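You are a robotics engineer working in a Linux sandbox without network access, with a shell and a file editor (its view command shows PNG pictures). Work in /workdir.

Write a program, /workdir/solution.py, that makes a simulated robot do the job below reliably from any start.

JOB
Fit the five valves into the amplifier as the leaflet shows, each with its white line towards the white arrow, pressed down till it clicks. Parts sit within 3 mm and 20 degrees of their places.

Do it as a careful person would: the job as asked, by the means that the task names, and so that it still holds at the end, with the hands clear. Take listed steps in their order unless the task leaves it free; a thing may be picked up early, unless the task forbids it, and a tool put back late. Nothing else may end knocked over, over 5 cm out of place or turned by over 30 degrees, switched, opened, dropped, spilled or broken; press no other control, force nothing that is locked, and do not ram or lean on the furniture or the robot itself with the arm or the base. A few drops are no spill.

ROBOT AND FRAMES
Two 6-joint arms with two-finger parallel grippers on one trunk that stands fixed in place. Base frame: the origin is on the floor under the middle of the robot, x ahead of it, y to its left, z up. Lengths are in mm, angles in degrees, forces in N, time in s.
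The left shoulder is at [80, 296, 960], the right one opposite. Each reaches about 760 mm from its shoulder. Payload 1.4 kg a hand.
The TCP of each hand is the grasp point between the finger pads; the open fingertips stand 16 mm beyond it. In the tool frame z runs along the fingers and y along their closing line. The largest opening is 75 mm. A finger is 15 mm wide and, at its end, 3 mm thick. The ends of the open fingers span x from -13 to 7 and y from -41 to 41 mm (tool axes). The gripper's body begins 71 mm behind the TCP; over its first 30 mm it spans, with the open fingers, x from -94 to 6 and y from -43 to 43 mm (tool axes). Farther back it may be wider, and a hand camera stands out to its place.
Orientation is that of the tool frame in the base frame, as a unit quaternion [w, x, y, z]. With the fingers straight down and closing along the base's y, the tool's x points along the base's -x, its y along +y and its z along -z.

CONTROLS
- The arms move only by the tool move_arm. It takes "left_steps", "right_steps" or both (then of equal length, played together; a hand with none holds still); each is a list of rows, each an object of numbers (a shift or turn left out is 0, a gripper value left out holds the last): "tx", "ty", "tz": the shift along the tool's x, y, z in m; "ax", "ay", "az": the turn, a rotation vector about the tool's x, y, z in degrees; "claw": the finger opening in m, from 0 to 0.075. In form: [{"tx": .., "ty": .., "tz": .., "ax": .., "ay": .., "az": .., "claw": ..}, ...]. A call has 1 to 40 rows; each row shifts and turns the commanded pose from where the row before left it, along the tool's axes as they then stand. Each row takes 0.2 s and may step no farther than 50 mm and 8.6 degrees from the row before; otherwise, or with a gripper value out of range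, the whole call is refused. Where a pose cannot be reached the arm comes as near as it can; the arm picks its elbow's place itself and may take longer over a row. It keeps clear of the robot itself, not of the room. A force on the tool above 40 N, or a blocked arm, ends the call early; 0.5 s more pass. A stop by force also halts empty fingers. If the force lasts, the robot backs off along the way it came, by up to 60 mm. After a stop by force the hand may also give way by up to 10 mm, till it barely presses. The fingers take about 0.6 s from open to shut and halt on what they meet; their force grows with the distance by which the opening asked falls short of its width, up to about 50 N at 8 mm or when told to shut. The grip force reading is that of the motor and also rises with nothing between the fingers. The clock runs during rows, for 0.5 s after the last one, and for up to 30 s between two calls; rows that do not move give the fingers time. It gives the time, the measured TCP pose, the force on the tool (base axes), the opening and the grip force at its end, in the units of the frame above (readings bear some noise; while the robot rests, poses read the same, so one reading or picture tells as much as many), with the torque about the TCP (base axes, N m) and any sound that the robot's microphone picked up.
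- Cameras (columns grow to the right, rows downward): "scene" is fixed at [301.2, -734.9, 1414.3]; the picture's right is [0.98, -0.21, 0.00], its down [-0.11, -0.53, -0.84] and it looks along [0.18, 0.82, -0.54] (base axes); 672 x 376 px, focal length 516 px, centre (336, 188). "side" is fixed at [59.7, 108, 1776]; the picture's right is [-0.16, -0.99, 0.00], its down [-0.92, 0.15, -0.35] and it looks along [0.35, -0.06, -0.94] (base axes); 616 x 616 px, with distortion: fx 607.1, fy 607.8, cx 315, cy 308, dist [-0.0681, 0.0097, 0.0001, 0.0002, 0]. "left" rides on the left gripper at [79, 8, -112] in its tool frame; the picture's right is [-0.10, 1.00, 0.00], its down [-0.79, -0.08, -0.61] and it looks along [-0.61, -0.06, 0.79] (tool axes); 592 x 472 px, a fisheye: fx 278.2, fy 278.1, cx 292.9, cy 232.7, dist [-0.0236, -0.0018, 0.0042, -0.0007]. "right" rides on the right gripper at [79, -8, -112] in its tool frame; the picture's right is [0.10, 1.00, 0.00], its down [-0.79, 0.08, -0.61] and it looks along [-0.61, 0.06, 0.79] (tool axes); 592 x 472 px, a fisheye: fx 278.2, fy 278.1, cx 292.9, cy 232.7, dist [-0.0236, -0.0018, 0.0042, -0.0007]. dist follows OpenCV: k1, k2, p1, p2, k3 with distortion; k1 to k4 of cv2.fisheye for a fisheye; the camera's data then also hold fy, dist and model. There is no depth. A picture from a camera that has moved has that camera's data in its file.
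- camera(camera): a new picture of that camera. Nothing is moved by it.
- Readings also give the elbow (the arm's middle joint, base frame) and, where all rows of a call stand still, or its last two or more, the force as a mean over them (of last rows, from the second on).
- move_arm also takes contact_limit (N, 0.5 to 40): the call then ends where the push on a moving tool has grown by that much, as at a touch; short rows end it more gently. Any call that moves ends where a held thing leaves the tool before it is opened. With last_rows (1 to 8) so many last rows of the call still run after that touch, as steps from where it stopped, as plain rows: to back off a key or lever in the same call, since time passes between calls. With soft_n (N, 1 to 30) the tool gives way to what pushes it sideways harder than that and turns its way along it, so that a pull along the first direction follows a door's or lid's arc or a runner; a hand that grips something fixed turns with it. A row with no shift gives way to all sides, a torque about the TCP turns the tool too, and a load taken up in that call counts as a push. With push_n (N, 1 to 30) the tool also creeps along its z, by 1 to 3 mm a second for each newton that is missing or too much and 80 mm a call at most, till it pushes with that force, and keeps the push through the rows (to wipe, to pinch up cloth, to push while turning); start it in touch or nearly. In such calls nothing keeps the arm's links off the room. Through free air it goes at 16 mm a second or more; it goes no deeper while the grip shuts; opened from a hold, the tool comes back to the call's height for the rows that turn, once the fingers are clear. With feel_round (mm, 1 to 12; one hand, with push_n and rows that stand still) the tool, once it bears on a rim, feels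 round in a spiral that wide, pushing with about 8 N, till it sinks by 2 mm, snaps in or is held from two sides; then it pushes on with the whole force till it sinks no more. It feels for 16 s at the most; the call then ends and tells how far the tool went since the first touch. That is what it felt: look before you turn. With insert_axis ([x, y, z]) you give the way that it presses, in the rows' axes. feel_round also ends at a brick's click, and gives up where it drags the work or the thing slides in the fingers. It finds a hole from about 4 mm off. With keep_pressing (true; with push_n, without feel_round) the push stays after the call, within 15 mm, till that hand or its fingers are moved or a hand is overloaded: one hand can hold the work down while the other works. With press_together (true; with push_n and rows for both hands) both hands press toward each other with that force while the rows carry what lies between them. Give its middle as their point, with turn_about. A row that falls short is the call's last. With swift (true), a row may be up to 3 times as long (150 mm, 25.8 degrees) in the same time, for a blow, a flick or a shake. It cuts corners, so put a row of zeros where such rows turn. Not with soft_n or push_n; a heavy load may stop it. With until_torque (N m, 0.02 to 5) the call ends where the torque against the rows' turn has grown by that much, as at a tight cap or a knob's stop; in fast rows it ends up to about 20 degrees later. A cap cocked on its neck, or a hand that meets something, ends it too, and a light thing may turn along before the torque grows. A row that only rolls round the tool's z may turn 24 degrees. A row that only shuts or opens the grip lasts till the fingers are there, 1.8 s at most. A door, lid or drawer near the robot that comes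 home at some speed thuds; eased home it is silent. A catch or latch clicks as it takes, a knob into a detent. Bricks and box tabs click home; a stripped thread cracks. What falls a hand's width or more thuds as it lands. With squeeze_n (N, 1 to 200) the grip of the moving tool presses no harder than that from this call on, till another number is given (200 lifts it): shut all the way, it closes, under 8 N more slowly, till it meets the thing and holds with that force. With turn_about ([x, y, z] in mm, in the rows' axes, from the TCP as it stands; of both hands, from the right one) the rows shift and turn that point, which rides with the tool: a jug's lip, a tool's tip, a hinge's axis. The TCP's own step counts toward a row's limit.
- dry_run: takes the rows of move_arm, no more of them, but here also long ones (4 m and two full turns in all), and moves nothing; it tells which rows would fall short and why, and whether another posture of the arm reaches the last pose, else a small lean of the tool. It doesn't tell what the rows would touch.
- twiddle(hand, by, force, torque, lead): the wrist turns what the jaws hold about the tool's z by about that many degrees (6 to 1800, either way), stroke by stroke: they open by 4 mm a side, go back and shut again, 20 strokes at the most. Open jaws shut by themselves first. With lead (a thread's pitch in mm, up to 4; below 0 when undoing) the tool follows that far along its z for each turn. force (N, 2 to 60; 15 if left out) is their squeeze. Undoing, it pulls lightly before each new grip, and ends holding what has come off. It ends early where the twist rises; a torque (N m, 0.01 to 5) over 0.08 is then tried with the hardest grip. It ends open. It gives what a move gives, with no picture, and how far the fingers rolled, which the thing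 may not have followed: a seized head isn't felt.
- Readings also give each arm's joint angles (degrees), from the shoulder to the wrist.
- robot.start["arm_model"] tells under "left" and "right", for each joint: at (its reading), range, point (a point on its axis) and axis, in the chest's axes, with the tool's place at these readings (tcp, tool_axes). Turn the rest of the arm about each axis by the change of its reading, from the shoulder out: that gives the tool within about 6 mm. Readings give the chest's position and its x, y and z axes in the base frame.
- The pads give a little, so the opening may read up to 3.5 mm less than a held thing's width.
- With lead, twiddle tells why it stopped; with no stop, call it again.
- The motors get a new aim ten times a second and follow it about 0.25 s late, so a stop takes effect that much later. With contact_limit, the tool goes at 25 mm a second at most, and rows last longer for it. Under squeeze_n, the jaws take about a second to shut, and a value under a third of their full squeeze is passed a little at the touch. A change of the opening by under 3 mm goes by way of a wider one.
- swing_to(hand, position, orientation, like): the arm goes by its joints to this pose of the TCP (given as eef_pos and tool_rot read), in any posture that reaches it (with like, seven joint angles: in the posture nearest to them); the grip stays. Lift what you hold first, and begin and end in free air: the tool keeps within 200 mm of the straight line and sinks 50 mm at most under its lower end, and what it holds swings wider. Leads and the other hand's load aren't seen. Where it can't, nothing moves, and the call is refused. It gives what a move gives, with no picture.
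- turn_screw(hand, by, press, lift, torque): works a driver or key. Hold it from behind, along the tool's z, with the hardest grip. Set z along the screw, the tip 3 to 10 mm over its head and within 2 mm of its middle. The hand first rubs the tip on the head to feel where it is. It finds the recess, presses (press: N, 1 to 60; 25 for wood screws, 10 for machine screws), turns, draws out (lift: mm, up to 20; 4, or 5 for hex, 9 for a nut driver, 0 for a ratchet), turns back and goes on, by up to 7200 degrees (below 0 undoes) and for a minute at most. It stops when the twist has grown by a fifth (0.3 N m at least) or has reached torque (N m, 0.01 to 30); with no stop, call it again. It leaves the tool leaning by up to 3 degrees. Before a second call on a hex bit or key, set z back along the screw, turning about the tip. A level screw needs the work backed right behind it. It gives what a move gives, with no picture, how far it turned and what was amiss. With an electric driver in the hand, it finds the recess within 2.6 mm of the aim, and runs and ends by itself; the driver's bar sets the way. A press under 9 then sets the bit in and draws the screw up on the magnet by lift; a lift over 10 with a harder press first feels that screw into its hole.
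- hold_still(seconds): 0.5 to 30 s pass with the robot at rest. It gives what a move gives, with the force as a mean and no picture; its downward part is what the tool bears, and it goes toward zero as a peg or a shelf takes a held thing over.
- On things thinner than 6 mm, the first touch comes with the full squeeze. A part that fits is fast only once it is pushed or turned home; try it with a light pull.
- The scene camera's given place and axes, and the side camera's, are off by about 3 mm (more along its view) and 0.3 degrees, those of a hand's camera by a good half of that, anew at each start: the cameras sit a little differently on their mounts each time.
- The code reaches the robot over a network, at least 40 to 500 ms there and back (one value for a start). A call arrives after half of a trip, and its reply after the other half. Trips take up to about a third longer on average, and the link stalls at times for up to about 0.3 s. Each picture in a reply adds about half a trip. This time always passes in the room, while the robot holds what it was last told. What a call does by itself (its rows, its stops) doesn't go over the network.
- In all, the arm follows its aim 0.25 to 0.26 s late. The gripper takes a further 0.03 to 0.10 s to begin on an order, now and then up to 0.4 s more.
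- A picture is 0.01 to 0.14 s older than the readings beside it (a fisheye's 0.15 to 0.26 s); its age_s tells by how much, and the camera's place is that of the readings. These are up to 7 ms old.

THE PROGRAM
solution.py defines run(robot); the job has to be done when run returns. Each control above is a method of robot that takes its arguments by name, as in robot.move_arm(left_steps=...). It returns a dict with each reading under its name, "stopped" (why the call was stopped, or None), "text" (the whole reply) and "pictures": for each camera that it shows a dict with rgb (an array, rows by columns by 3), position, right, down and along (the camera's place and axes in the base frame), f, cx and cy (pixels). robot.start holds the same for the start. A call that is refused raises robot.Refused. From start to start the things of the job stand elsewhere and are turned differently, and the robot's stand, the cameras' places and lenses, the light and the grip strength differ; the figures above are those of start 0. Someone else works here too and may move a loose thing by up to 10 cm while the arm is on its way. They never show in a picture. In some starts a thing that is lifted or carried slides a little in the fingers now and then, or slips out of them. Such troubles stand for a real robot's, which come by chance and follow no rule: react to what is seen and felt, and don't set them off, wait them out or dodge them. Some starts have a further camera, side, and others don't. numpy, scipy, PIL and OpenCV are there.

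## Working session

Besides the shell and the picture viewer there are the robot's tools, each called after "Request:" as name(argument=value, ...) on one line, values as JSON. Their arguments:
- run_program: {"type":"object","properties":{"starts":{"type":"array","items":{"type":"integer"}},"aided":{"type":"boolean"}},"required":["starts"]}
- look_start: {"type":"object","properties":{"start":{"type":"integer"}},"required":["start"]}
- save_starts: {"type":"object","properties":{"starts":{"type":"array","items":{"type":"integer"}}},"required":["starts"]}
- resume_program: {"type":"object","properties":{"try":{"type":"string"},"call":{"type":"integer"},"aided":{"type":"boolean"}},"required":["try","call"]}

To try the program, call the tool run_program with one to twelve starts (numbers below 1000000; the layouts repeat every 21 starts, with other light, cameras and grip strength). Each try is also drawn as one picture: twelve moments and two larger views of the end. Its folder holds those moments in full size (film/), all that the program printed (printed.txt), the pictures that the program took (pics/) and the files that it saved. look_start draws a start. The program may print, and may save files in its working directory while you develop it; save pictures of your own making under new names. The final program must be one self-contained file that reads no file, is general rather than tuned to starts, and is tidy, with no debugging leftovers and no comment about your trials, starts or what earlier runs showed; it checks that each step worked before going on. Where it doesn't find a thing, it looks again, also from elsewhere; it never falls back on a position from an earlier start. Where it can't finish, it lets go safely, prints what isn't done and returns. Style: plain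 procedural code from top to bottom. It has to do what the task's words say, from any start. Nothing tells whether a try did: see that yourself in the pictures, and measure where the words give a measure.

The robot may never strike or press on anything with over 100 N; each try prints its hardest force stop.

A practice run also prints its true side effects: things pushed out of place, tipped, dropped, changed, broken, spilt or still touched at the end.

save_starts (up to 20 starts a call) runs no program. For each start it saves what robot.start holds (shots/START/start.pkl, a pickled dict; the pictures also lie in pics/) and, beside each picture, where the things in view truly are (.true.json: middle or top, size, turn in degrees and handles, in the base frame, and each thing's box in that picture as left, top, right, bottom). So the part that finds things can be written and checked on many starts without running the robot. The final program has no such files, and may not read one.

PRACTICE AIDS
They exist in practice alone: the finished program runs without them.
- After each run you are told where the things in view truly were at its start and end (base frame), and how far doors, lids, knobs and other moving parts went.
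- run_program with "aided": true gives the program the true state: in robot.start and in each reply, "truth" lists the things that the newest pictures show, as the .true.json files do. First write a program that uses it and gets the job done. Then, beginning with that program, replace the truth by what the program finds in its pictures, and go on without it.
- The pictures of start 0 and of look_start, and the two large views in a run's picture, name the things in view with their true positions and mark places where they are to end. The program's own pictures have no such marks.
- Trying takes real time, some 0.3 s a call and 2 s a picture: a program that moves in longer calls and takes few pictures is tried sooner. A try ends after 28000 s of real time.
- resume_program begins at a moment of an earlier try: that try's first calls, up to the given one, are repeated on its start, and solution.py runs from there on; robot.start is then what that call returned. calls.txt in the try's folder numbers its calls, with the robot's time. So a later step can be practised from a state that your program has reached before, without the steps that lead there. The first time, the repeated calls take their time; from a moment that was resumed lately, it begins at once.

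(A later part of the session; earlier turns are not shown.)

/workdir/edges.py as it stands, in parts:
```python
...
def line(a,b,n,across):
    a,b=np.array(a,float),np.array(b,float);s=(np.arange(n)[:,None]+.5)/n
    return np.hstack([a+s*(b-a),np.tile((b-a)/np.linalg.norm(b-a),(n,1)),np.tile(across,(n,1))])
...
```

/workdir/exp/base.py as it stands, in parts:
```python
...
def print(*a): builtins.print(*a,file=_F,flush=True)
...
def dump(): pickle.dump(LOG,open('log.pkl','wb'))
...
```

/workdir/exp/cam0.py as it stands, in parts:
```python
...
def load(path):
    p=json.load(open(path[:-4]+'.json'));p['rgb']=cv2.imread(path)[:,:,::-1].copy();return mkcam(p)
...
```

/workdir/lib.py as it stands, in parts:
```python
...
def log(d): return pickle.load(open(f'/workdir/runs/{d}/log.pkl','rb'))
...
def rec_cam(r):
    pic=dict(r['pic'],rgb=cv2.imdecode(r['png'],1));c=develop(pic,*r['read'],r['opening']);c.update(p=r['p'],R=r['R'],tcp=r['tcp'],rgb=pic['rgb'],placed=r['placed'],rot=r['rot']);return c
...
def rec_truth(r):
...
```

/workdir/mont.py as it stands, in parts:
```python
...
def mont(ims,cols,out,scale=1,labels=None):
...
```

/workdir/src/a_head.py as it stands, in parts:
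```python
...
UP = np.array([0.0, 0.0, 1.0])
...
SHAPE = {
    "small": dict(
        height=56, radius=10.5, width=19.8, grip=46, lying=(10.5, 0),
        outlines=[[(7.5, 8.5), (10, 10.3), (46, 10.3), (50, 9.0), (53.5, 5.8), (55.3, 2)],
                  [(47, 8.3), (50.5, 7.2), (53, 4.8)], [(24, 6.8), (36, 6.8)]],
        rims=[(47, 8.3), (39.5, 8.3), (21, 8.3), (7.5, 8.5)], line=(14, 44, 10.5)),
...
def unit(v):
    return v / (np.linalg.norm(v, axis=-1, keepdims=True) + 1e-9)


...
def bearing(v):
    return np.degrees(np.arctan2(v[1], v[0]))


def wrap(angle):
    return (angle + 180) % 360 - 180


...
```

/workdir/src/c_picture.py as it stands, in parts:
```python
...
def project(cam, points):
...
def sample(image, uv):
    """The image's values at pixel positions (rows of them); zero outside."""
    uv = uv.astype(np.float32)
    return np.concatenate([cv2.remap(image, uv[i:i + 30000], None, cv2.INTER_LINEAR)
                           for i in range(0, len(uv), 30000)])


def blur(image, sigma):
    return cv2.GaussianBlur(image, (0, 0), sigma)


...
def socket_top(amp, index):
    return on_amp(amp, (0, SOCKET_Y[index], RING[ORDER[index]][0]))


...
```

```bash
cd /workdir
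cat t18.py t23.py mont.py; python3 - <<'E'
from lib import *
for d in ('017_start70','017_start76','017_start72','015_start79'):
    L=log(d);print(d,len(L))
L=log('017_start70')
print(L[20]['truth'])
import collections
print(collections.Counter([(tuple(r['by']),r['load'],r['placed']) for r in L]))
E
cat shots/0/pics/*left*.true.json | head -c 1500
```

```text
from lib import *
from t17 import tpose
O=pickle.load(open('t17.pkl','rb'))
LG={}
def getcam(o):
    if o['d'] not in LG: LG[o['d']]=log(o['d'])
    c=camof(LG[o['d']][o['i']]);c.update(p=o['p'],R=o['R']);return c
def vview(c,k,f,a,s=2,box=(130,170),dots=True):
    uv,al,pr=valve_edges(c,k,f[None],a[None],3);uv=uv[0][pr[0]>0]
    m=(uv.min(0)+uv.max(0))/2;lo=np.clip(m-np.array(box)/2,0,np.array([592,472])-box).astype(int);hi=lo+box
    im=cv2.resize(c['rgb'][lo[1]:hi[1],lo[0]:hi[0],::-1],None,fx=s,fy=s,interpolation=cv2.INTER_CUBIC);im=(255*(im/255.)**.65).astype(np.uint8)
    if dots:
        for u in uv: 
            x,y=((u-lo+.5)*s).astype(int)
            if 0<=x<im.shape[1] and 0<=y<im.shape[0]: im[y,x]=(0,255,0)
    return im[::-1,::-1].copy()
if __name__=='__main__':
    ims=[];lab=[]
    for j in [int(x) for x in sys.argv[1:]]:
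        o=O[j];c=getcam(o);k,f,a=tpose(o['t']);t=time.time()
        d=unit(f+a*30-c['p']);r=unit(np.cross(d,UP));u=np.cross(r,d)
        f2,a2,s=fit_valve(c,k,f,a,np.array([r*12,u*12,d*8]),np.diag([3,3,3.]))
        print(j,k,f2-f,'ray',(f2-f)@np.array([r,u,d]).T,np.degrees(np.cross(a,a2)),round(s,2),round(time.time()-t,2))
        ims.append(vview(c,k,f2,a2));lab.append(f'{j} {s:.2f}')
    mont(ims,6,'m.png',1,labels=lab)
from lib import *
runs=sys.argv[1:]
Z=np.arange(0,112,.5);Rr=np.arange(3,24,.25)
acc={}
for d in runs:
    for r in log(d):
        if not r['placed'] or r['share']<.6 or r['trueamp'] is None: continue
        c=None
        for v in rec_truth(r):
            if v['tilt']>1 or np.linalg.norm(v['centre']-r['p'])>215: continue
            c=c or rec_cam(r)
            uv=project(c,v['foot']+np.array([[0,0,5.],[0,0,30]]))
            if sample(c['free'],uv[None]).min()<1 or np.abs(uv[0,0]-293)>70: continue
            f,a=v['foot'],UP;h,dist,tw,ac=[x[0] for x in facing_frame(c,f[None],a[None])]
            zz,rr=np.meshgrid(Z,Rr,indexing='ij');out=[]
            e0=np.arccos(rr/dist)
            for name,angs in (('side',None),('near',np.linspace(-1.1,1.1,12)),('far',np.pi+np.linspace(-1.1,1.1,12))):
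                tot=0;A=[e0,-e0] if angs is None else [np.full(zz.shape,x) for x in angs]
                for an in A:
                    o=np.cos(an)[...,None]*tw+np.sin(an)[...,None]*ac;P=f+zz[...,None]*a+rr[...,None]*o
                    T=np.broadcast_to(a,P.shape) if angs is None else np.cross(a,o)
                    uv=project(c,P);al=unit(project(c,P+.1*T)-uv);e=sample(c['edges'],uv);x,y=al[...,0],al[...,1]
                    tot=tot+e[...,0]*(y*y-x*x)-e[...,1]*2*x*y
                out.append(tot/len(A))
            acc.setdefault(v['kind'],[]).append(out)
ims=[];lab=[]
for k,L in acc.items():
    M=np.mean(L,0);print(k,len(L))
    for m,n in zip(M,('side','near','far')):
        im=cv2.applyColorMap((np.clip(m[::-1]/.9,0,1)*255).astype(np.uint8),cv2.COLORMAP_INFERNO);im=cv2.resize(im,None,fx=2,fy=4,interpolation=cv2.INTER_NEAREST)
        for z in range(0,112,10): cv2.putText(im,'-%d'%z,(0,int((111.75-z)*8)+4),0,.35,(255,255,255))
        for x in range(5,24,5): cv2.line(im,(int((x-3+.125)*8),0),(int((x-3+.125)*8),30),(255,255,255))
        ims.append(im);lab.append(k[:2]+n)
mont(ims,9,'m.png',labels=lab)
import sys,cv2,numpy as np
def mont(ims,cols,out,scale=1,labels=None):
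    ims=[cv2.resize(i,None,fx=scale,fy=scale,interpolation=cv2.INTER_CUBIC if scale>1 else cv2.INTER_AREA) for i in ims]
    h=max(i.shape[0] for i in ims);w=max(i.shape[1] for i in ims)
    rows=(len(ims)+cols-1)//cols
    M=np.zeros((rows*h,cols*w,3),np.uint8)
    for k,i in enumerate(ims):
        if i.ndim==2: i=np.dstack([i]*3)
        M[k//cols*h:k//cols*h+i.shape[0],k%cols*w:k%cols*w+i.shape[1]]=i
        if labels: cv2.putText(M,str(labels[k]),(k%cols*w+3,k//cols*h+14),0,0.45,(0,255,255),1)
    cv2.imwrite(out,M)
if __name__=='__main__':
    cols=int(sys.argv[1]);scale=float(sys.argv[2]);fs=sys.argv[3:]
    mont([cv2.imread(f) for f in fs],cols,'/workdir/m.png',scale,[f.split('/')[-1] for f in fs])
017_start70 293
017_start76 293
017_start72 66
015_start79 95
[{'name': 'small preamp valve', 'centre': [524.0, -52.0, 857.0], 'size': [21.0, 21.0, 56.0], 'yaw': -90.0, 'tilt': 1, 'foot_top_z': [829.0, 885.0]}, {'name': 'small preamp valve', 'centre': [397.0, 227.0, 809.0], 'size': [21.0, 21.0, 56.0], 'yaw': -120.0, 'tilt': 0, 'foot_top_z': [781.0, 837.0]}, {'name': 'brown based power valve', 'centre': [326.0, 117.0, 803.0], 'size': [32.0, 32.0, 87.0], 'yaw': -40.0, 'tilt': 0, 'foot_top_z': [760.0, 847.0]}, {'name': 'brown based power valve', 'centre': [388.0, 305.0, 803.0], 'size': [32.0, 32.0, 87.0], 'yaw': 160.0, 'tilt': 0, 'foot_top_z': [760.0, 847.0]}, {'name': 'tall rectifier valve', 'centre': [563.0, 195.0, 814.0], 'size': [43.0, 43.0, 108.0], 'yaw': -19.0, 'tilt': 0, 'foot_top_z': [760.0, 868.0]}, {'name': 'valve amplifier', 'centre': [550.0, -150.0, 815.0], 'size': [250.0, 149.0, 110.0], 'yaw': -90.0, 'tilt': 0, 'foot_top_z': [760.0, 870.0]}, {'name': 'valve rack', 'centre': [442.0, 175.0, 774.0], 'size': [190.0, 150.0, 28.0], 'yaw': -90.0, 'tilt': 0, 'foot_top_z':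 [760.0, 788.0]}]
Counter({(('insert', 'T', 'place_camera'), 'small', True): 55, (('insert', 'T', 'place_camera'), 'power', True): 50, (('insert', 'see_load', 'place_camera'), 'small', True): 35, (('insert', 'see_load', 'place_camera'), 'power', True): 30, (('insert', 'T', 'place_camera'), 'rectifier', True): 26, (('advance', 'insert', 'place_camera'), None, True): 25, (('advance', 'pick_up', 'place_camera'), None, False): 19, (('insert', 'see_load', 'place_camera'), 'rectifier', True): 16, (('advance', 'pick_up', 'place_camera'), None, True): 8, (('find_amp', 'look_at', 'place_camera'), None, True): 5, (('advance', 'look_at', 'place_camera'), None, False): 5, (('survey_pictures', 'look_at', 'place_camera'), None, False): 4, (('pick_up', 'see_load', 'place_camera'), 'small', False): 2, (('pick_up', 'see_load', 'place_camera'), 'power', False): 2, (('advance', 'look_at', 'place_camera'), None, True): 2, (('put_down', 'see_load', 'place_camera'), 'rectifier', False): 2, (('find_amp', 'place_camera'), None, True): 1, (('survey_pictures', 'look_at', 'place_camera'), None, True): 1, (('put_down', 'see_load', 'place_camera'), 'power', True): 1, (('put_down', 'see_load', 'place_camera'), 'power', False): 1, (('pick_up', 'see_load', 'place_camera'), 'power', True): 1, (('pick_up', 'see_load', 'place_camera'), 'rectifier', False): 1, (('pick_up', 'see_load', 'place_camera'), 'rectifier', True): 1})
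{"time_s": 0.0, "things": [{"name": "small preamp valve", "centre": [401.0, 137.0, 809.0], "size": [21.0, 21.0, 56.0], "yaw": -61.0, "tilt": 0, "foot_top_z": [781.0, 837.0], "box": [208, 181, 230, 208]}, {"name": "small preamp valve", "centre": [394.0, 247.0, 809.0], "size": [21.0, 21.0, 56.0], "yaw": -116.0, "tilt": 0, "foot_top_z": [781.0, 837.0], "box": [290, 171, 306, 197]}, {"name": "brown based power valve", "centre": [315.0, 124.0, 803.0], "size": [32.0, 32.0, 87.0], "yaw": 92.0, "tilt": 0, "foot_top_z": [760.0, 847.0], "box": [179, 118, 218, 155]}, {"name": "brown based power valve", "centre": [598.0, 198.0, 776.0], "size": [32.0, 32.0, 87.0], "yaw": 101.0, "tilt": 92, "foot_top_z": [758.0, 794.0], "box": [264, 258, 290, 295]}, {"name": "tall rectifier valve", "centre": [344.0, 37.0, 814.0], "size": [43.0, 43.0, 108.0], "yaw": 103.0, "tilt": 0, "foot_top_z": [760.0, 868.0], "box": [121, 146, 168, 193]}, {"name": "valve rack", "centre": [443.0, 198.0, 774.0], "size": [190.0, 150.0, 28.0], "yaw": -86.0, "tilt": 0, "foot_top_z": [760.0, 788.0], "box": [193, 148, 332, 252]}, {"name": "valve amplifier", "centre": [550.0, -150.0, 815.0], "size": [250.0, 149.0, 110.0], "yaw": -90.0, "tilt": 0, "foot_top_z": [760.0, 870.0], "box": [60, 234, 171, 325]}, {"name": "memory stick", "centre": [595.0, 335.0, 764.0], "size": [17.0, 8.0, 53.0], "yaw": 70.0, "tilt": 90, "foot_top_z": [760.0, 767.0], "box": [342, 256, 359, 280]}]}
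```

```bash
cd /workdir; cat > t24.py <<'E'
from lib import *
def crop(c,centre,box,s):
    m=project(c,centre);box=np.array(box);lo=np.clip(m-box/2,0,np.array([592,472])-box).astype(int);hi=lo+box
    im=cv2.resize(c['rgb'][lo[1]:hi[1],lo[0]:hi[0],::-1],None,fx=s,fy=s,interpolation=cv2.INTER_CUBIC);im=(255*(im/255.)**.65).astype(np.uint8)
    return im,lo
def dots(im,lo,s,uv,col=(0,255,0)):
    for u in uv:
        x,y=((u-lo+.5)*s).astype(int)
        if 0<=x<im.shape[1]-1 and 0<=y<im.shape[0]-1: im[y:y+1,x:x+1]=col
if __name__=='__main__':
    ims=[];lab=[]
    for d in ('017_start70','017_start76'):
        L=log(d)
        for k in ('small','power','rectifier'):
            r=[r for r in L if r['load']==k and r['by'][:2]==['insert','see_load']][4]
            c=rec_cam(r);v=[v for v in rec_truth(r) if v['held']][0]
            im,lo=crop(c,v['centre']-8*UP,(90,220),3.4);ims.append(im[::-1,::-1].copy());lab.append(f"{r['n']} {r['hand'][0]}")
    mont(ims,6,'m.png',labels=lab)
E
python3 t24.py
```

```text
(no output)
```

View /workdir/m.png

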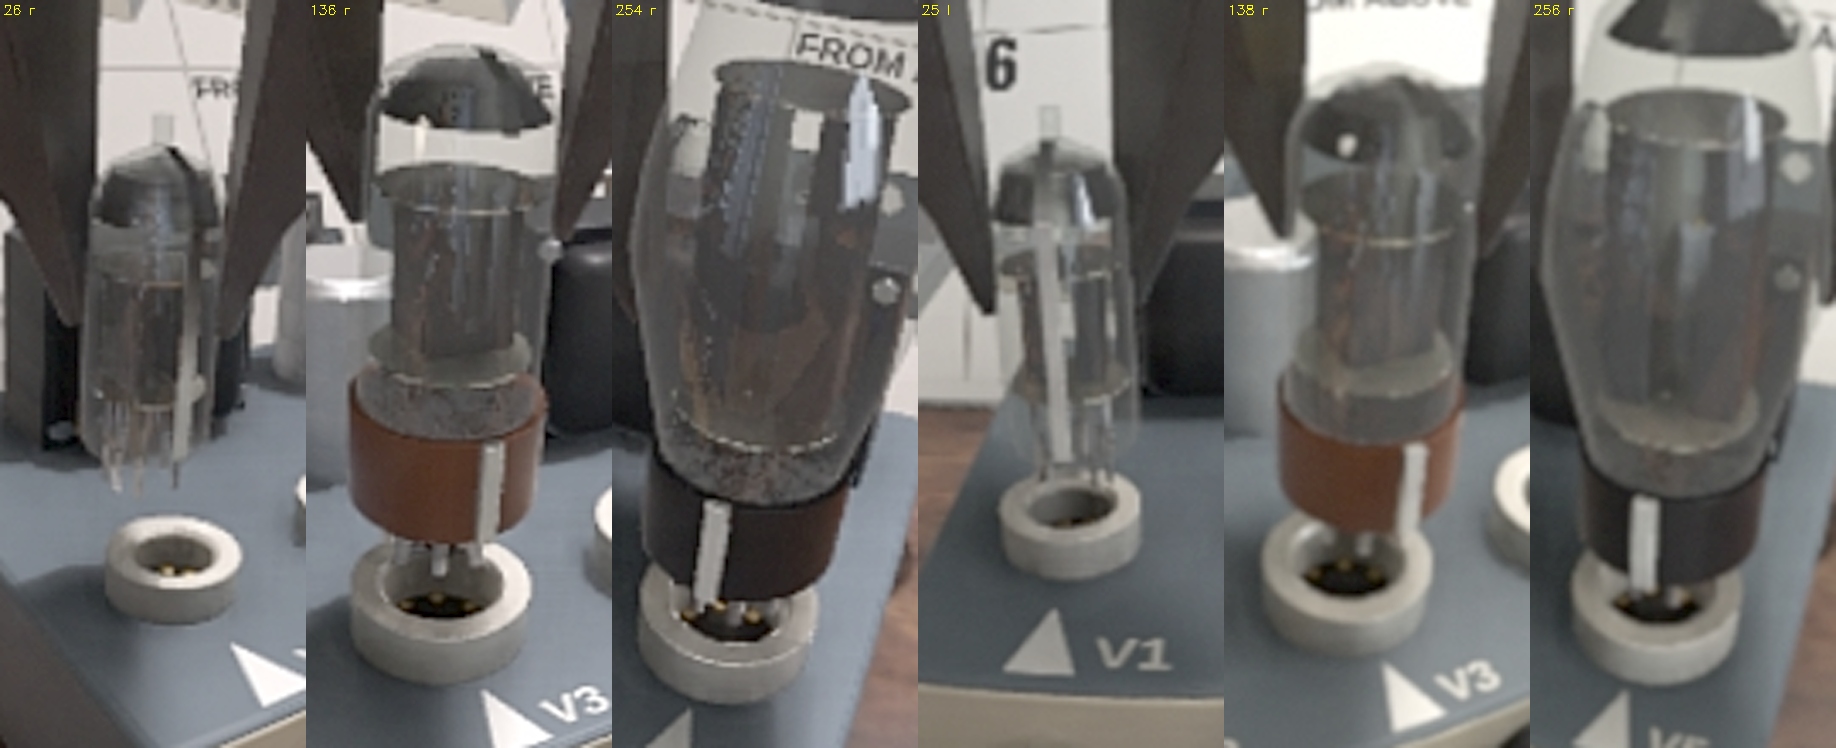

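```bash
cd /workdir; cat > t25.py <<'E'
from t24 import *
ims=[];lab=[]
for d in ('017_start70','017_start76','015_start79','015_start63'):
    L=log(d)
    for r in L:
        if r['by'][:2]!=['advance','look_at']: continue
        c=rec_cam(r);T=rec_truth(r);ax=c['p']+215*(r['rot']@np.array([-.26,0,.966]))
        v=min(T,key=lambda v:np.linalg.norm(v['centre']-ax))
        im,lo=crop(c,v['centre'],(76,130),2.6);ims.append(im[::-1,::-1].copy())
        lab.append(f"{d[-2:]}/{r['n']} a{wrap(bearing(v['line'])-bearing(c['p']-v['centre'])):.0f} e{np.degrees(np.arcsin(unit(c['p']-v['centre'])[2])):.0f}")
mont(ims[:18],9,'m.png',labels=lab)
E
python3 t25.py
```

```text
(no output)
```

View /workdir/m.png

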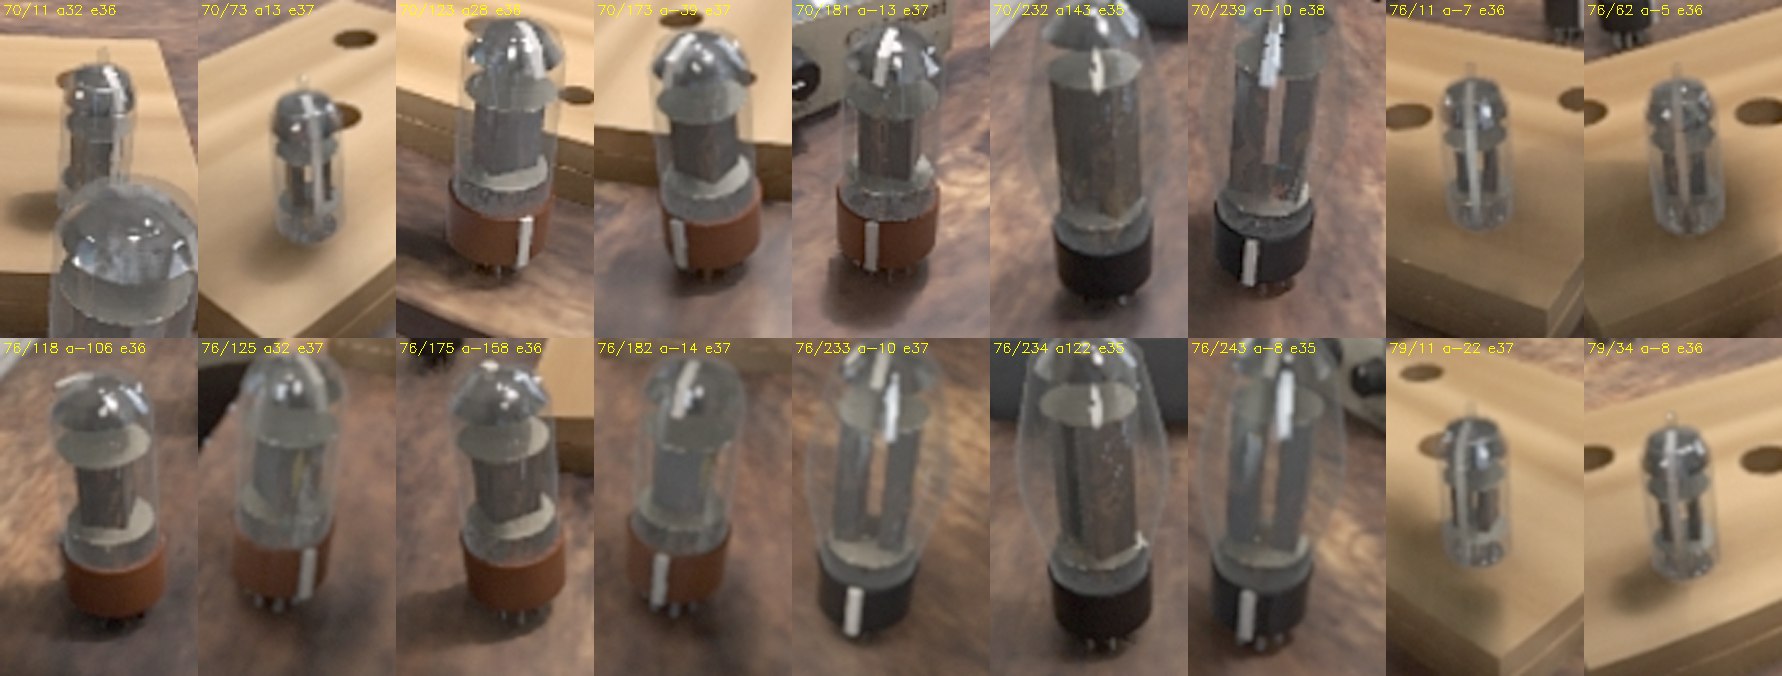

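```bash
cd /workdir; cat > t26.py <<'E'
# dataset of registered valve views
from lib import *
D=[]
for d in ('017_start70','017_start76','017_start72','017_start80','015_start79','015_start66','016_start67','016_start68'):
    try: L=log(d)
    except Exception as e: print(d,e);continue
    for r in L:
        if not r['placed'] or r['share']<.6 or r['trueamp'] is None: continue
        c=None;T=rec_truth(r)
        for v in T:
            dist=np.linalg.norm(v['centre']-r['p'])
            if v['tilt']>8 or dist>260: continue
            c=c or rec_cam(r);H=SHAPE[v['kind']]['height']
            uv=project(c,v['foot']+np.array([[0,0,5.],[0,0,30],[0,0,H-10]]))
            if sample(c['free'],uv[None]).min()<1 or np.abs(uv[0,0]-293)>110: continue
            occ=False
            for w in T:
                if w is not v and np.linalg.norm((w['centre']-r['p'])[:2])<np.linalg.norm((v['centre']-r['p'])[:2]) and abs(wrap(bearing(w['centre']-r['p'])-bearing(v['centre']-r['p'])))<np.degrees(30/dist): occ=True
            if occ: continue
            lo=np.clip(uv.min(0)-70,0,None).astype(int);hi=(uv.max(0)+70).astype(int);s=np.s_[lo[1]:hi[1],lo[0]:hi[0]]
            cc={k:c[k] for k in ('p','R','k','f','tcp','rot')};cc['c']=c['c']-lo
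            for k in ('edges','light','warmth','free','rgb','grey'): cc[k]=np.ascontiguousarray(c[k][s])
            seat=min((socket_top(r['amp'],i) for i in range(5)),key=lambda s:np.linalg.norm(s-v['foot']))
            D.append(dict(v,cam=cc,run=d,n=r['n'],hand=r['hand'],dist=dist,by=r['by'],seat=seat,grasp=r['grasp']))
pickle.dump(D,open('t26.pkl','wb'))
import collections
print(collections.Counter((v['kind'],v['held'],min(v['tilt'],2),v['run'][-2:]) for v in D))
E
python3 t26.py; ls -la t26.pkl; python3 - <<'E'
import json,glob
Y=[]
for f in sorted(glob.glob('/workdir/shots/*/pics/*scene*.true.json')):
    T=json.load(open(f))['things'];Y+=[(t['yaw'],t['tilt']) for t in T if t['name'].startswith('small')]
print(min(Y),max(Y),len(Y))
E
```

```text
(-132.0, 0) (-51.0, 0) 80Traceback (most recent call last):
  File "/workdir/t26.py", line 8, in <module>
    if not r['placed'] or r['share']<.6 or r['trueamp'] is None: continue
           ~^^^^^^^^^^
TypeError: tuple indices must be integers or slices, not str
ls: cannot access 't26.pkl': No such file or directory
```

```bash
cd /workdir; sed -i "s/,'016_start67','016_start68'//" t26.py; python3 t26.py; ls -la t26.pkl
```

```text
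Counter({('small', False, 1, '76'): 93, ('power', False, 1, '76'): 85, ('power', False, 2, '70'): 83, ('small', False, 1, '70'): 79, ('small', np.True_, 1, '70'): 48, ('power', np.True_, 1, '76'): 48, ('power', np.True_, 2, '70'): 40, ('small', np.True_, 1, '76'): 40, ('small', np.True_, 1, '72'): 35, ('small', np.True_, 2, '76'): 33, ('power', np.True_, 1, '70'): 31, ('small', np.True_, 2, '70'): 25, ('rectifier', np.True_, 1, '70'): 25, ('rectifier', np.True_, 2, '76'): 24, ('small', np.True_, 1, '80'): 24, ('small', np.True_, 2, '80'): 23, ('small', False, 2, '70'): 20, ('power', np.True_, 0, '76'): 17, ('small', np.True_, 2, '79'): 17, ('rectifier', np.True_, 2, '70'): 16, ('power', np.True_, 2, '76'): 16, ('rectifier', np.True_, 1, '76'): 16, ('rectifier', False, 0, '79'): 16, ('power', np.False_, 1, '79'): 14, ('small', np.True_, 0, '70'): 13, ('small', np.True_, 0, '76'): 12, ('power', np.True_, 0, '70'): 11, ('power', np.True_, 1, '79'): 11, ('small', np.True_, 2, '72'): 9, ('small', False, 1, '79'): 9, ('small', np.True_, 2, '66'): 8, ('power', np.False_, 1, '70'): 7, ('power', False, 2, '76'): 7, ('small', np.False_, 2, '79'): 6, ('power', False, 0, '70'): 5, ('rectifier', False, 0, '70'): 5, ('rectifier', False, 2, '70'): 5, ('power', False, 0, '76'): 5, ('rectifier', False, 1, '76'): 5, ('small', np.True_, 1, '79'): 5, ('rectifier', np.True_, 1, '79'): 5, ('power', np.True_, 2, '79'): 4, ('small', np.True_, 0, '72'): 3, ('small', np.True_, 0, '80'): 3, ('rectifier', np.True_, 0, '70'): 2, ('small', False, 0, '76'): 2, ('rectifier', False, 0, '76'): 2, ('power', False, 0, '72'): 2, ('power', np.True_, 0, '79'): 2, ('small', False, 2, '76'): 1, ('rectifier', np.True_, 0, '76'): 1, ('small', False, 0, '80'): 1, ('power', False, 0, '79'): 1, ('rectifier', np.True_,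 2, '79'): 1, ('small', False, 0, '66'): 1})
-rw-r--r-- 1 agent agent 945161284 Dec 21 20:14 t26.pkl
```

```bash
cd /workdir; cat > t27.py <<'E'
# average look of the valve surface about the true line, and of the silhouette plane
from lib import *
D=pickle.load(open('t26.pkl','rb'))
rnd=np.random.default_rng(0);S=[]
for k in SHAPE:
    for held in (True,False):
        E=[v for v in D if v['kind']==k and bool(v['held'])==held and v['tilt']<=(2 if held else 1)]
        if not held:
            seen=set();F=[]
            for v in E:
                key=(v['run'],tuple(v['centre'].round(-1)),tuple((v['cam']['p']/6).round()))
                if key not in seen: seen.add(key);F.append(v)
            E=F
        S+=[E[i] for i in rnd.permutation(len(E))[:90 if held else 40]]
for v in S: v['cam'].pop('grey')
pickle.dump(S,open('t27.pkl','wb'))
ims=[];lab=[]
for k,rad in (('small',10.5),('power',16),('rectifier',16.2)):
    H=SHAPE[k]['height'];z,y=np.meshgrid(np.arange(60,-3,-.1),np.arange(-8,8,.1),indexing='ij')
    for dr in (-.7,0,.7):
        A=[]
        for v in S:
            if v['kind']!=k or not v['held'] or v['tilt']>1: continue
            P=v['foot']+z[...,None]*UP+(rad+dr)*v['line']+y[...,None]*np.cross(UP,v['line'])
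            A.append(sample(v['cam']['light'],project(v['cam'],P)))
        m=np.mean(A,0);m=((m-m.min())/np.ptp(m)*255).astype(np.uint8);m=np.dstack([m]*3)
        for zz in range(0,60,5): cv2.putText(m,'-%d'%zz,(0,int((60-zz)*10)+4),0,.35,(0,255,0))
        for yy in range(-6,7,2): cv2.line(m,(int((yy+8)*10),615),(int((yy+8)*10),630),(0,255,0))
        ims.append(m);lab.append(f'{k[:2]} {rad+dr:.1f} n{len(A)}')
mont(ims,9,'m.png',labels=lab)
E
python3 t27.py; rm t26.pkl
```

```text
(no output)
```

View /workdir/m.png

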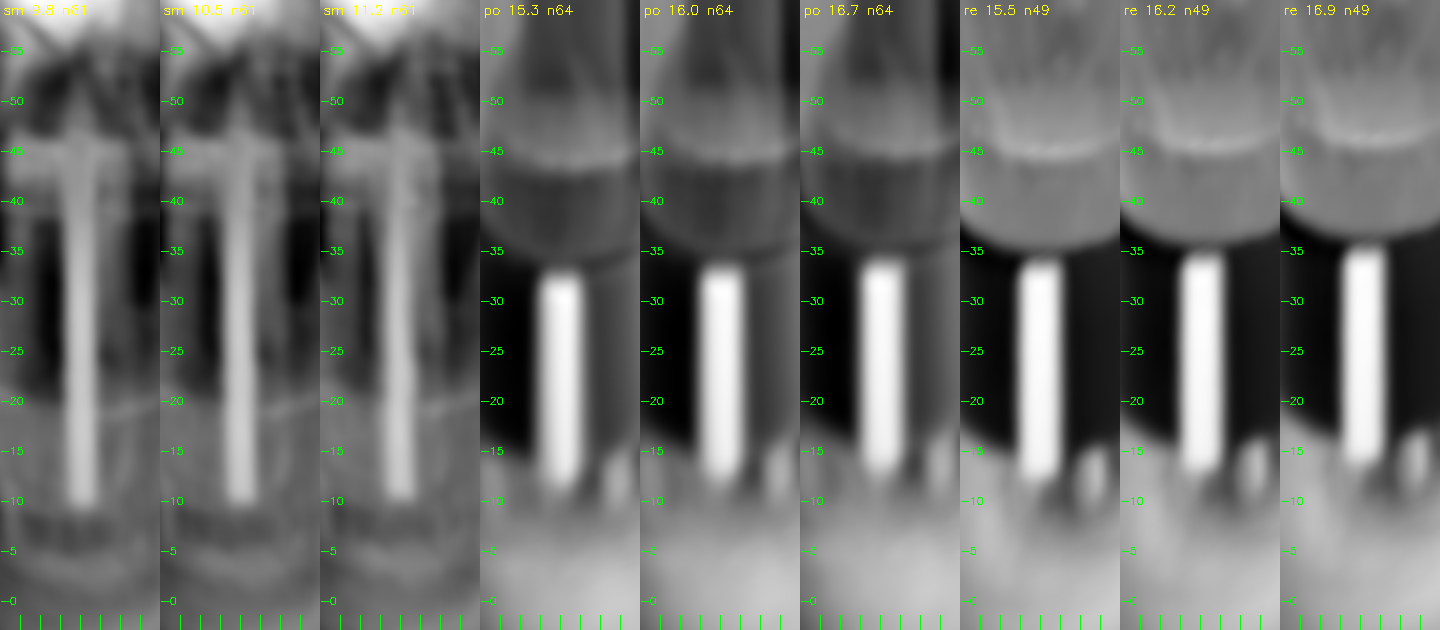

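```bash
cd /workdir; cat > t28.py <<'E'
from lib import *
from scipy.optimize import minimize
S=pickle.load(open('t27.pkl','rb'))
def geom(cam,v,z,r,slope,ang,mode):
    """edge response of samples; mode side/rim/barside/barend"""
    f,a,l=v['foot'],v['axis'],v['line'];h=(cam['p']-f)@a;o=cam['p']-f-h*a;d=np.linalg.norm(o);tw=o/d;ac=np.cross(a,tw)
    if mode in('side','rim'):
        if mode=='side':
            e=np.arccos(np.clip((r+slope*(h-z))/d,-1,1));ang=np.r_[e,-e];z,r,slope=[np.r_[x,x] for x in (z,r,slope)]
        out=np.cos(ang)[:,None]*tw+np.sin(ang)[:,None]*ac;P=f+z[:,None]*a+r[:,None]*out
        T=np.cross(out-slope[:,None]*a,P-cam['p']) if mode=='side' else np.cross(a,out)
    else:
        s=np.cross(a,l);P=f+z[:,None]*a+r[:,None]*l+ang[:,None]*s;T=np.tile(a if mode=='barside' else s,(len(z),1))
    uv=project(cam,P);al=unit(project(cam,P+.1*unit(T))-uv);e=sample(cam['F'],uv[None])[0];x,y=al.T
    return e[:,0]*(y*y-x*x)-e[:,1]*2*x*y
def resp(V,f):
    t,p=f;out=[]
    for v in V:
        c=v['cam']
        if t=='side':
            (z0,r0),(z1,r1)=p;s=(np.arange(6)+.5)/6;x=geom(c,v,z0+s*(z1-z0),r0+s*(r1-r0),np.full(6,(r1-r0)/(z1-z0)),None,'side')
        if t=='rim':
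            a=np.linspace(-1.3,1.3,12);x=geom(c,v,np.full(12,p[0]),np.full(12,p[1]),None,a,'rim')
        if t in('barside','barend'):
            if unit((c['p']-v['foot'])*(1,1,0))@v['line']<.5: continue
            if t=='barside': z=np.tile(np.linspace(p[0]+2,p[1]-2,6),2);x=geom(c,v,z,np.full(12,p[2]),None,np.repeat([-p[3],p[3]],6),t)
            else: x=geom(c,v,np.full(3,p[0]),np.full(3,p[1]),None,np.array([-.7,0,.7]),t)
        out.append(x.mean())
    return np.mean(out)
def prep(k,sig):
    V=[v for v in S if v['kind']==k and v['tilt']<=1]
    for v in V: v['cam']['F']=blur(v['cam']['edges'],sig)
    return V
if __name__=='__main__':
  for k in sys.argv[1:]:
    V=prep(k,.7);print(k,len(V))
    Z={'small':np.arange(2,58,3.),'power':np.arange(4,90,4.),'rectifier':np.arange(4,110,4.)}[k];R=np.arange(2,23.5,.25)
    VV=V[::2]
    for z in Z:
        best=[]
        for sl in (0,-.3,.3,-.7,-1.5):
            M=0
            for v in VV: M=M+geom(v['cam'],v,np.tile([z-1,z+1],len(R)),np.repeat(R,2)+np.tile([-sl,sl],len(R)),np.full(2*len(R),sl),None,'side').reshape(2,-1,2).mean((0,2))
            best.append(M/len(VV))
        B=np.array(best);m=B.max(0);pk=[i for i in range(1,len(R)-1) if m[i]>=m[i-1] and m[i]>m[i+1] and m[i]>.2]
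        print('side z',z,[(float(R[i]),(0,-.3,.3,-.7,-1.5)[B[:,i].argmax()],round(float(m[i]),2)) for i in pk if R[i]>4])
    zz,rr=np.meshgrid(np.arange(-2,SHAPE[k]['height'],.5),np.arange(4,18,.4),indexing='ij');M=0;a=np.linspace(-1.3,1.3,10)
    for v in V: M=M+geom(v['cam'],v,np.repeat(zz.ravel(),10),np.repeat(rr.ravel(),10),None,np.tile(a,zz.size),'rim').reshape(*zz.shape,10).mean(2)/len(V)
    pk=np.argwhere((M==maximum_filter(M,(5,11)))&(M>.12));print('rims',[(float(zz[i,j]),round(float(rr[i,j]),1),round(float(M[i,j]),2)) for i,j in pk])
    z0,z1,r,h={'small':(10,40,10.5,1.5),'power':(13,33,16,2),'rectifier':(13,35,16,2)}[k]
    x=minimize(lambda x:-resp(V,('barside',(z0,z1,*x))),[r,h],method='Nelder-Mead',options=dict(xatol=.03,fatol=1e-3));print('bar',x.x.round(2).tolist(),-x.fun)
    for e in (z0,z1 if k!='small' else 46):
        zs=e+np.arange(-3,3,.2);m=[resp(V,('barend',(z,x.x[0]))) for z in zs];print(' end',round(zs[np.argmax(m)],1),round(max(m),2))
E
sed -i "s/    f,a,l=v\['foot'\]/    slope=np.zeros(len(z)) if slope is None else slope\n    f,a,l=v['foot']/; s/e=sample(cam\['F'\],uv\[None\])\[0\]/e=sample(cam['F'],uv[:,None])[:,0]/" t28.py; python3 t28.py small power rectifier
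```

```text
small 101
side z 2.0 [(11.5, 0, 0.34)]
side z 5.0 [(7.0, 0.3, 0.2), (11.5, 0, 0.29)]
side z 8.0 [(6.5, 0, 0.22), (10.0, 0.3, 0.2), (11.25, -0.3, 0.33)]
side z 11.0 [(4.5, 0, 0.25), (6.75, 0, 0.26), (10.75, 0, 0.49)]
side z 14.0 [(7.0, 0.3, 0.24), (10.75, 0, 0.52)]
side z 17.0 [(7.5, 0.3, 0.26), (10.75, 0, 0.48)]
side z 20.0 [(4.25, 0, 0.38), (7.75, -0.3, 0.3), (10.75, 0, 0.47)]
side z 23.0 [(4.25, 0, 0.42), (6.75, 0, 0.39), (10.75, 0, 0.43)]
side z 26.0 [(4.25, 0, 0.4), (6.75, 0, 0.42), (10.75, 0, 0.36)]
side z 29.0 [(4.25, 0, 0.34), (6.75, 0, 0.4), (10.75, 0, 0.27)]
side z 32.0 [(4.25, 0, 0.25), (6.75, 0, 0.35), (10.5, 0, 0.22)]
side z 35.0 [(7.25, 0.3, 0.21), (10.75, 0, 0.22)]
side z 38.0 [(10.75, 0, 0.2)]
side z 41.0 []
side z 44.0 [(4.25, -0.3, 0.22)]
side z 47.0 []
side z 50.0 [(7.75, -0.3, 0.25)]
side z 53.0 [(5.25, -1.5, 0.29), (7.5, -1.5, 0.26)]
side z 56.0 []
rims [(-0.5, 11.2, 0.33), (1.5, 6.8, 0.21), (6.5, 11.6, 0.17), (7.5, 8.4, 0.2), (9.0, 10.4, 0.2), (18.5, 8.8, 0.22), (37.5, 8.8, 0.12)]
bar [10.25, 1.44] 0.6102881588916488
 end 9.2 0.29
 end 47.0 -0.16
power 104
side z 4.0 [(7.25, 0, 0.37), (11.0, 0.3, 0.22), (16.5, -1.5, 0.47)]
side z 8.0 [(7.25, 0, 0.42), (12.0, -1.5, 0.51), (14.25, 0, 0.46)]
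side z 12.0 [(7.5, -1.5, 0.54), (11.75, 0, 0.41), (15.0, 0, 0.67), (22.25, -1.5, 0.34)]
side z 16.0 [(7.25, 0, 0.37), (11.75, 0, 0.43), (15.25, 0, 0.72)]
side z 20.0 [(12.5, -1.5, 0.34), (15.25, 0, 0.72), (22.0, -1.5, 0.33)]
side z 24.0 [(7.5, -1.5, 0.35), (15.25, 0, 0.69)]
side z 28.0 [(11.75, -1.5, 0.37), (15.75, 0, 0.63), (18.25, -0.7, 0.27)]
side z 32.0 [(6.75, -1.5, 0.4), (14.25, 0.3, 0.46), (15.75, 0, 0.59)]
side z 36.0 [(14.25, -0.3, 0.43)]
side z 40.0 [(6.5, 0.3, 0.23), (9.5, 0, 0.25), (13.0, -0.7, 0.46), (14.25, 0, 0.4)]
side z 44.0 [(6.0, 0, 0.2), (9.0, 0, 0.41), (10.75, -0.3, 0.38), (14.75, 0, 0.43)]
side z 48.0 [(9.5, 0, 0.44), (14.5, 0, 0.45)]
side z 52.0 [(6.25, 0, 0.2), (9.25, 0, 0.53), (14.5, 0, 0.43)]
side z 56.0 [(6.0, 0, 0.23), (9.5, 0, 0.49), (14.25, 0, 0.29)]
side z 60.0 [(9.5, 0, 0.31)]
side z 64.0 []
side z 68.0 [(12.0, -0.7, 0.22)]
side z 72.0 []
side z 76.0 [(5.0, -0.3, 0.29)]
side z 80.0 [(11.0, -0.7, 0.26), (12.0, -1.5, 0.23)]
side z 84.0 [(7.25, -1.5, 0.42)]
side z 88.0 [(5.0, -1.5, 0.21)]
rims [(0.0, 16.0, 0.4), (5.0, 8.0, 0.26), (13.0, 15.2, 0.46), (33.0, 14.8, 0.52), (39.5, 12.0, 0.37), (43.5, 8.8, 0.33), (62.0, 4.4, 0.22), (66.5, 11.6, 0.28), (78.0, 11.6, 0.13)]
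bar [15.82, 2.25] 0.6827087012017989
 end 10.0 0.09
 end 33.2 0.41
rectifier 73
side z 4.0 [(6.5, 0, 0.34), (10.5, 0.3, 0.25), (16.0, 0, 0.22), (19.0, -1.5, 0.31)]
side z 8.0 [(6.5, 0, 0.41), (12.75, 0.3, 0.5), (14.0, 0, 0.37), (16.5, -0.3, 0.31)]
side z 12.0 [(6.5, 0, 0.42), (10.25, -1.5, 0.36), (14.75, 0.3, 0.57), (15.5, 0, 0.58)]
side z 16.0 [(5.75, -1.5, 0.4), (15.5, 0, 0.62), (19.5, -1.5, 0.29)]
side z 20.0 [(15.5, 0, 0.61), (22.25, -1.5, 0.24)]
side z 24.0 [(9.5, -1.5, 0.33), (15.5, 0, 0.6), (17.5, -1.5, 0.26)]
side z 28.0 [(4.5, -1.5, 0.37), (15.25, 0, 0.51)]
side z 32.0 [(7.5, -1.5, 0.28), (14.25, 0.3, 0.5), (15.0, 0, 0.47)]
side z 36.0 [(15.25, 0.3, 0.42)]
side z 40.0 [(10.0, 0.3, 0.22), (13.25, 0, 0.25), (16.0, 0, 0.39)]
side z 44.0 [(4.5, 0, 0.29), (9.5, 0, 0.32), (11.5, 0, 0.39), (17.0, 0, 0.46)]
side z 48.0 [(4.75, 0, 0.41), (9.75, 0, 0.38), (12.0, 0, 0.56), (17.75, 0.3, 0.49)]
side z 52.0 [(5.0, 0, 0.3), (6.0, 0.3, 0.3), (9.75, 0, 0.33), (12.25, 0, 0.5), (18.5, 0.3, 0.43)]
side z 56.0 [(4.5, 0, 0.26), (10.0, 0, 0.34), (12.0, 0, 0.46), (19.25, 0.3, 0.33)]
side z 60.0 [(4.75, 0, 0.25), (9.75, 0, 0.31), (11.75, 0, 0.41), (20.0, 0.3, 0.3)]
side z 64.0 [(9.5, 0, 0.32), (11.75, 0, 0.43)]
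side z 68.0 [(9.25, 0, 0.22), (11.75, 0, 0.36)]
side z 72.0 [(5.5, 0, 0.24), (9.25, 0, 0.26), (11.25, 0, 0.33)]
side z 76.0 [(5.25, 0, 0.39), (9.75, 0.3, 0.2), (11.75, 0, 0.33)]
side z 80.0 [(5.25, 0, 0.44), (8.25, 0, 0.24), (10.25, 0, 0.33), (11.5, 0, 0.37)]
side z 84.0 [(9.75, 0, 0.24), (11.5, 0, 0.29)]
side z 88.0 [(4.5, 0, 0.21), (7.25, 0, 0.22), (9.0, -0.3, 0.24), (11.5, 0.3, 0.21), (13.75, -1.5, 0.26)]
side z 92.0 []
side z 96.0 []
side z 100.0 [(12.25, -0.7, 0.24), (13.0, -1.5, 0.23)]
side z 104.0 [(9.0, -0.7, 0.53), (12.0, -1.5, 0.23)]
side z 108.0 [(4.5, -1.5, 0.36), (8.5, -1.5, 0.25)]
rims [(-2.0, 16.0, 0.25), (1.5, 16.0, 0.25), (4.5, 6.8, 0.12), (14.0, 15.6, 0.39), (34.0, 4.4, 0.24), (34.0, 14.8, 0.46), (39.0, 10.4, 0.32), (40.0, 4.4, 0.14), (45.0, 16.8, 0.28), (45.5, 11.6, 0.23), (93.5, 4.0, 0.17), (100.5, 10.8, 0.26)]
bar [16.05, 2.14] 0.5460392973461377
 end 10.0 0.18
 end 34.2 0.43
```

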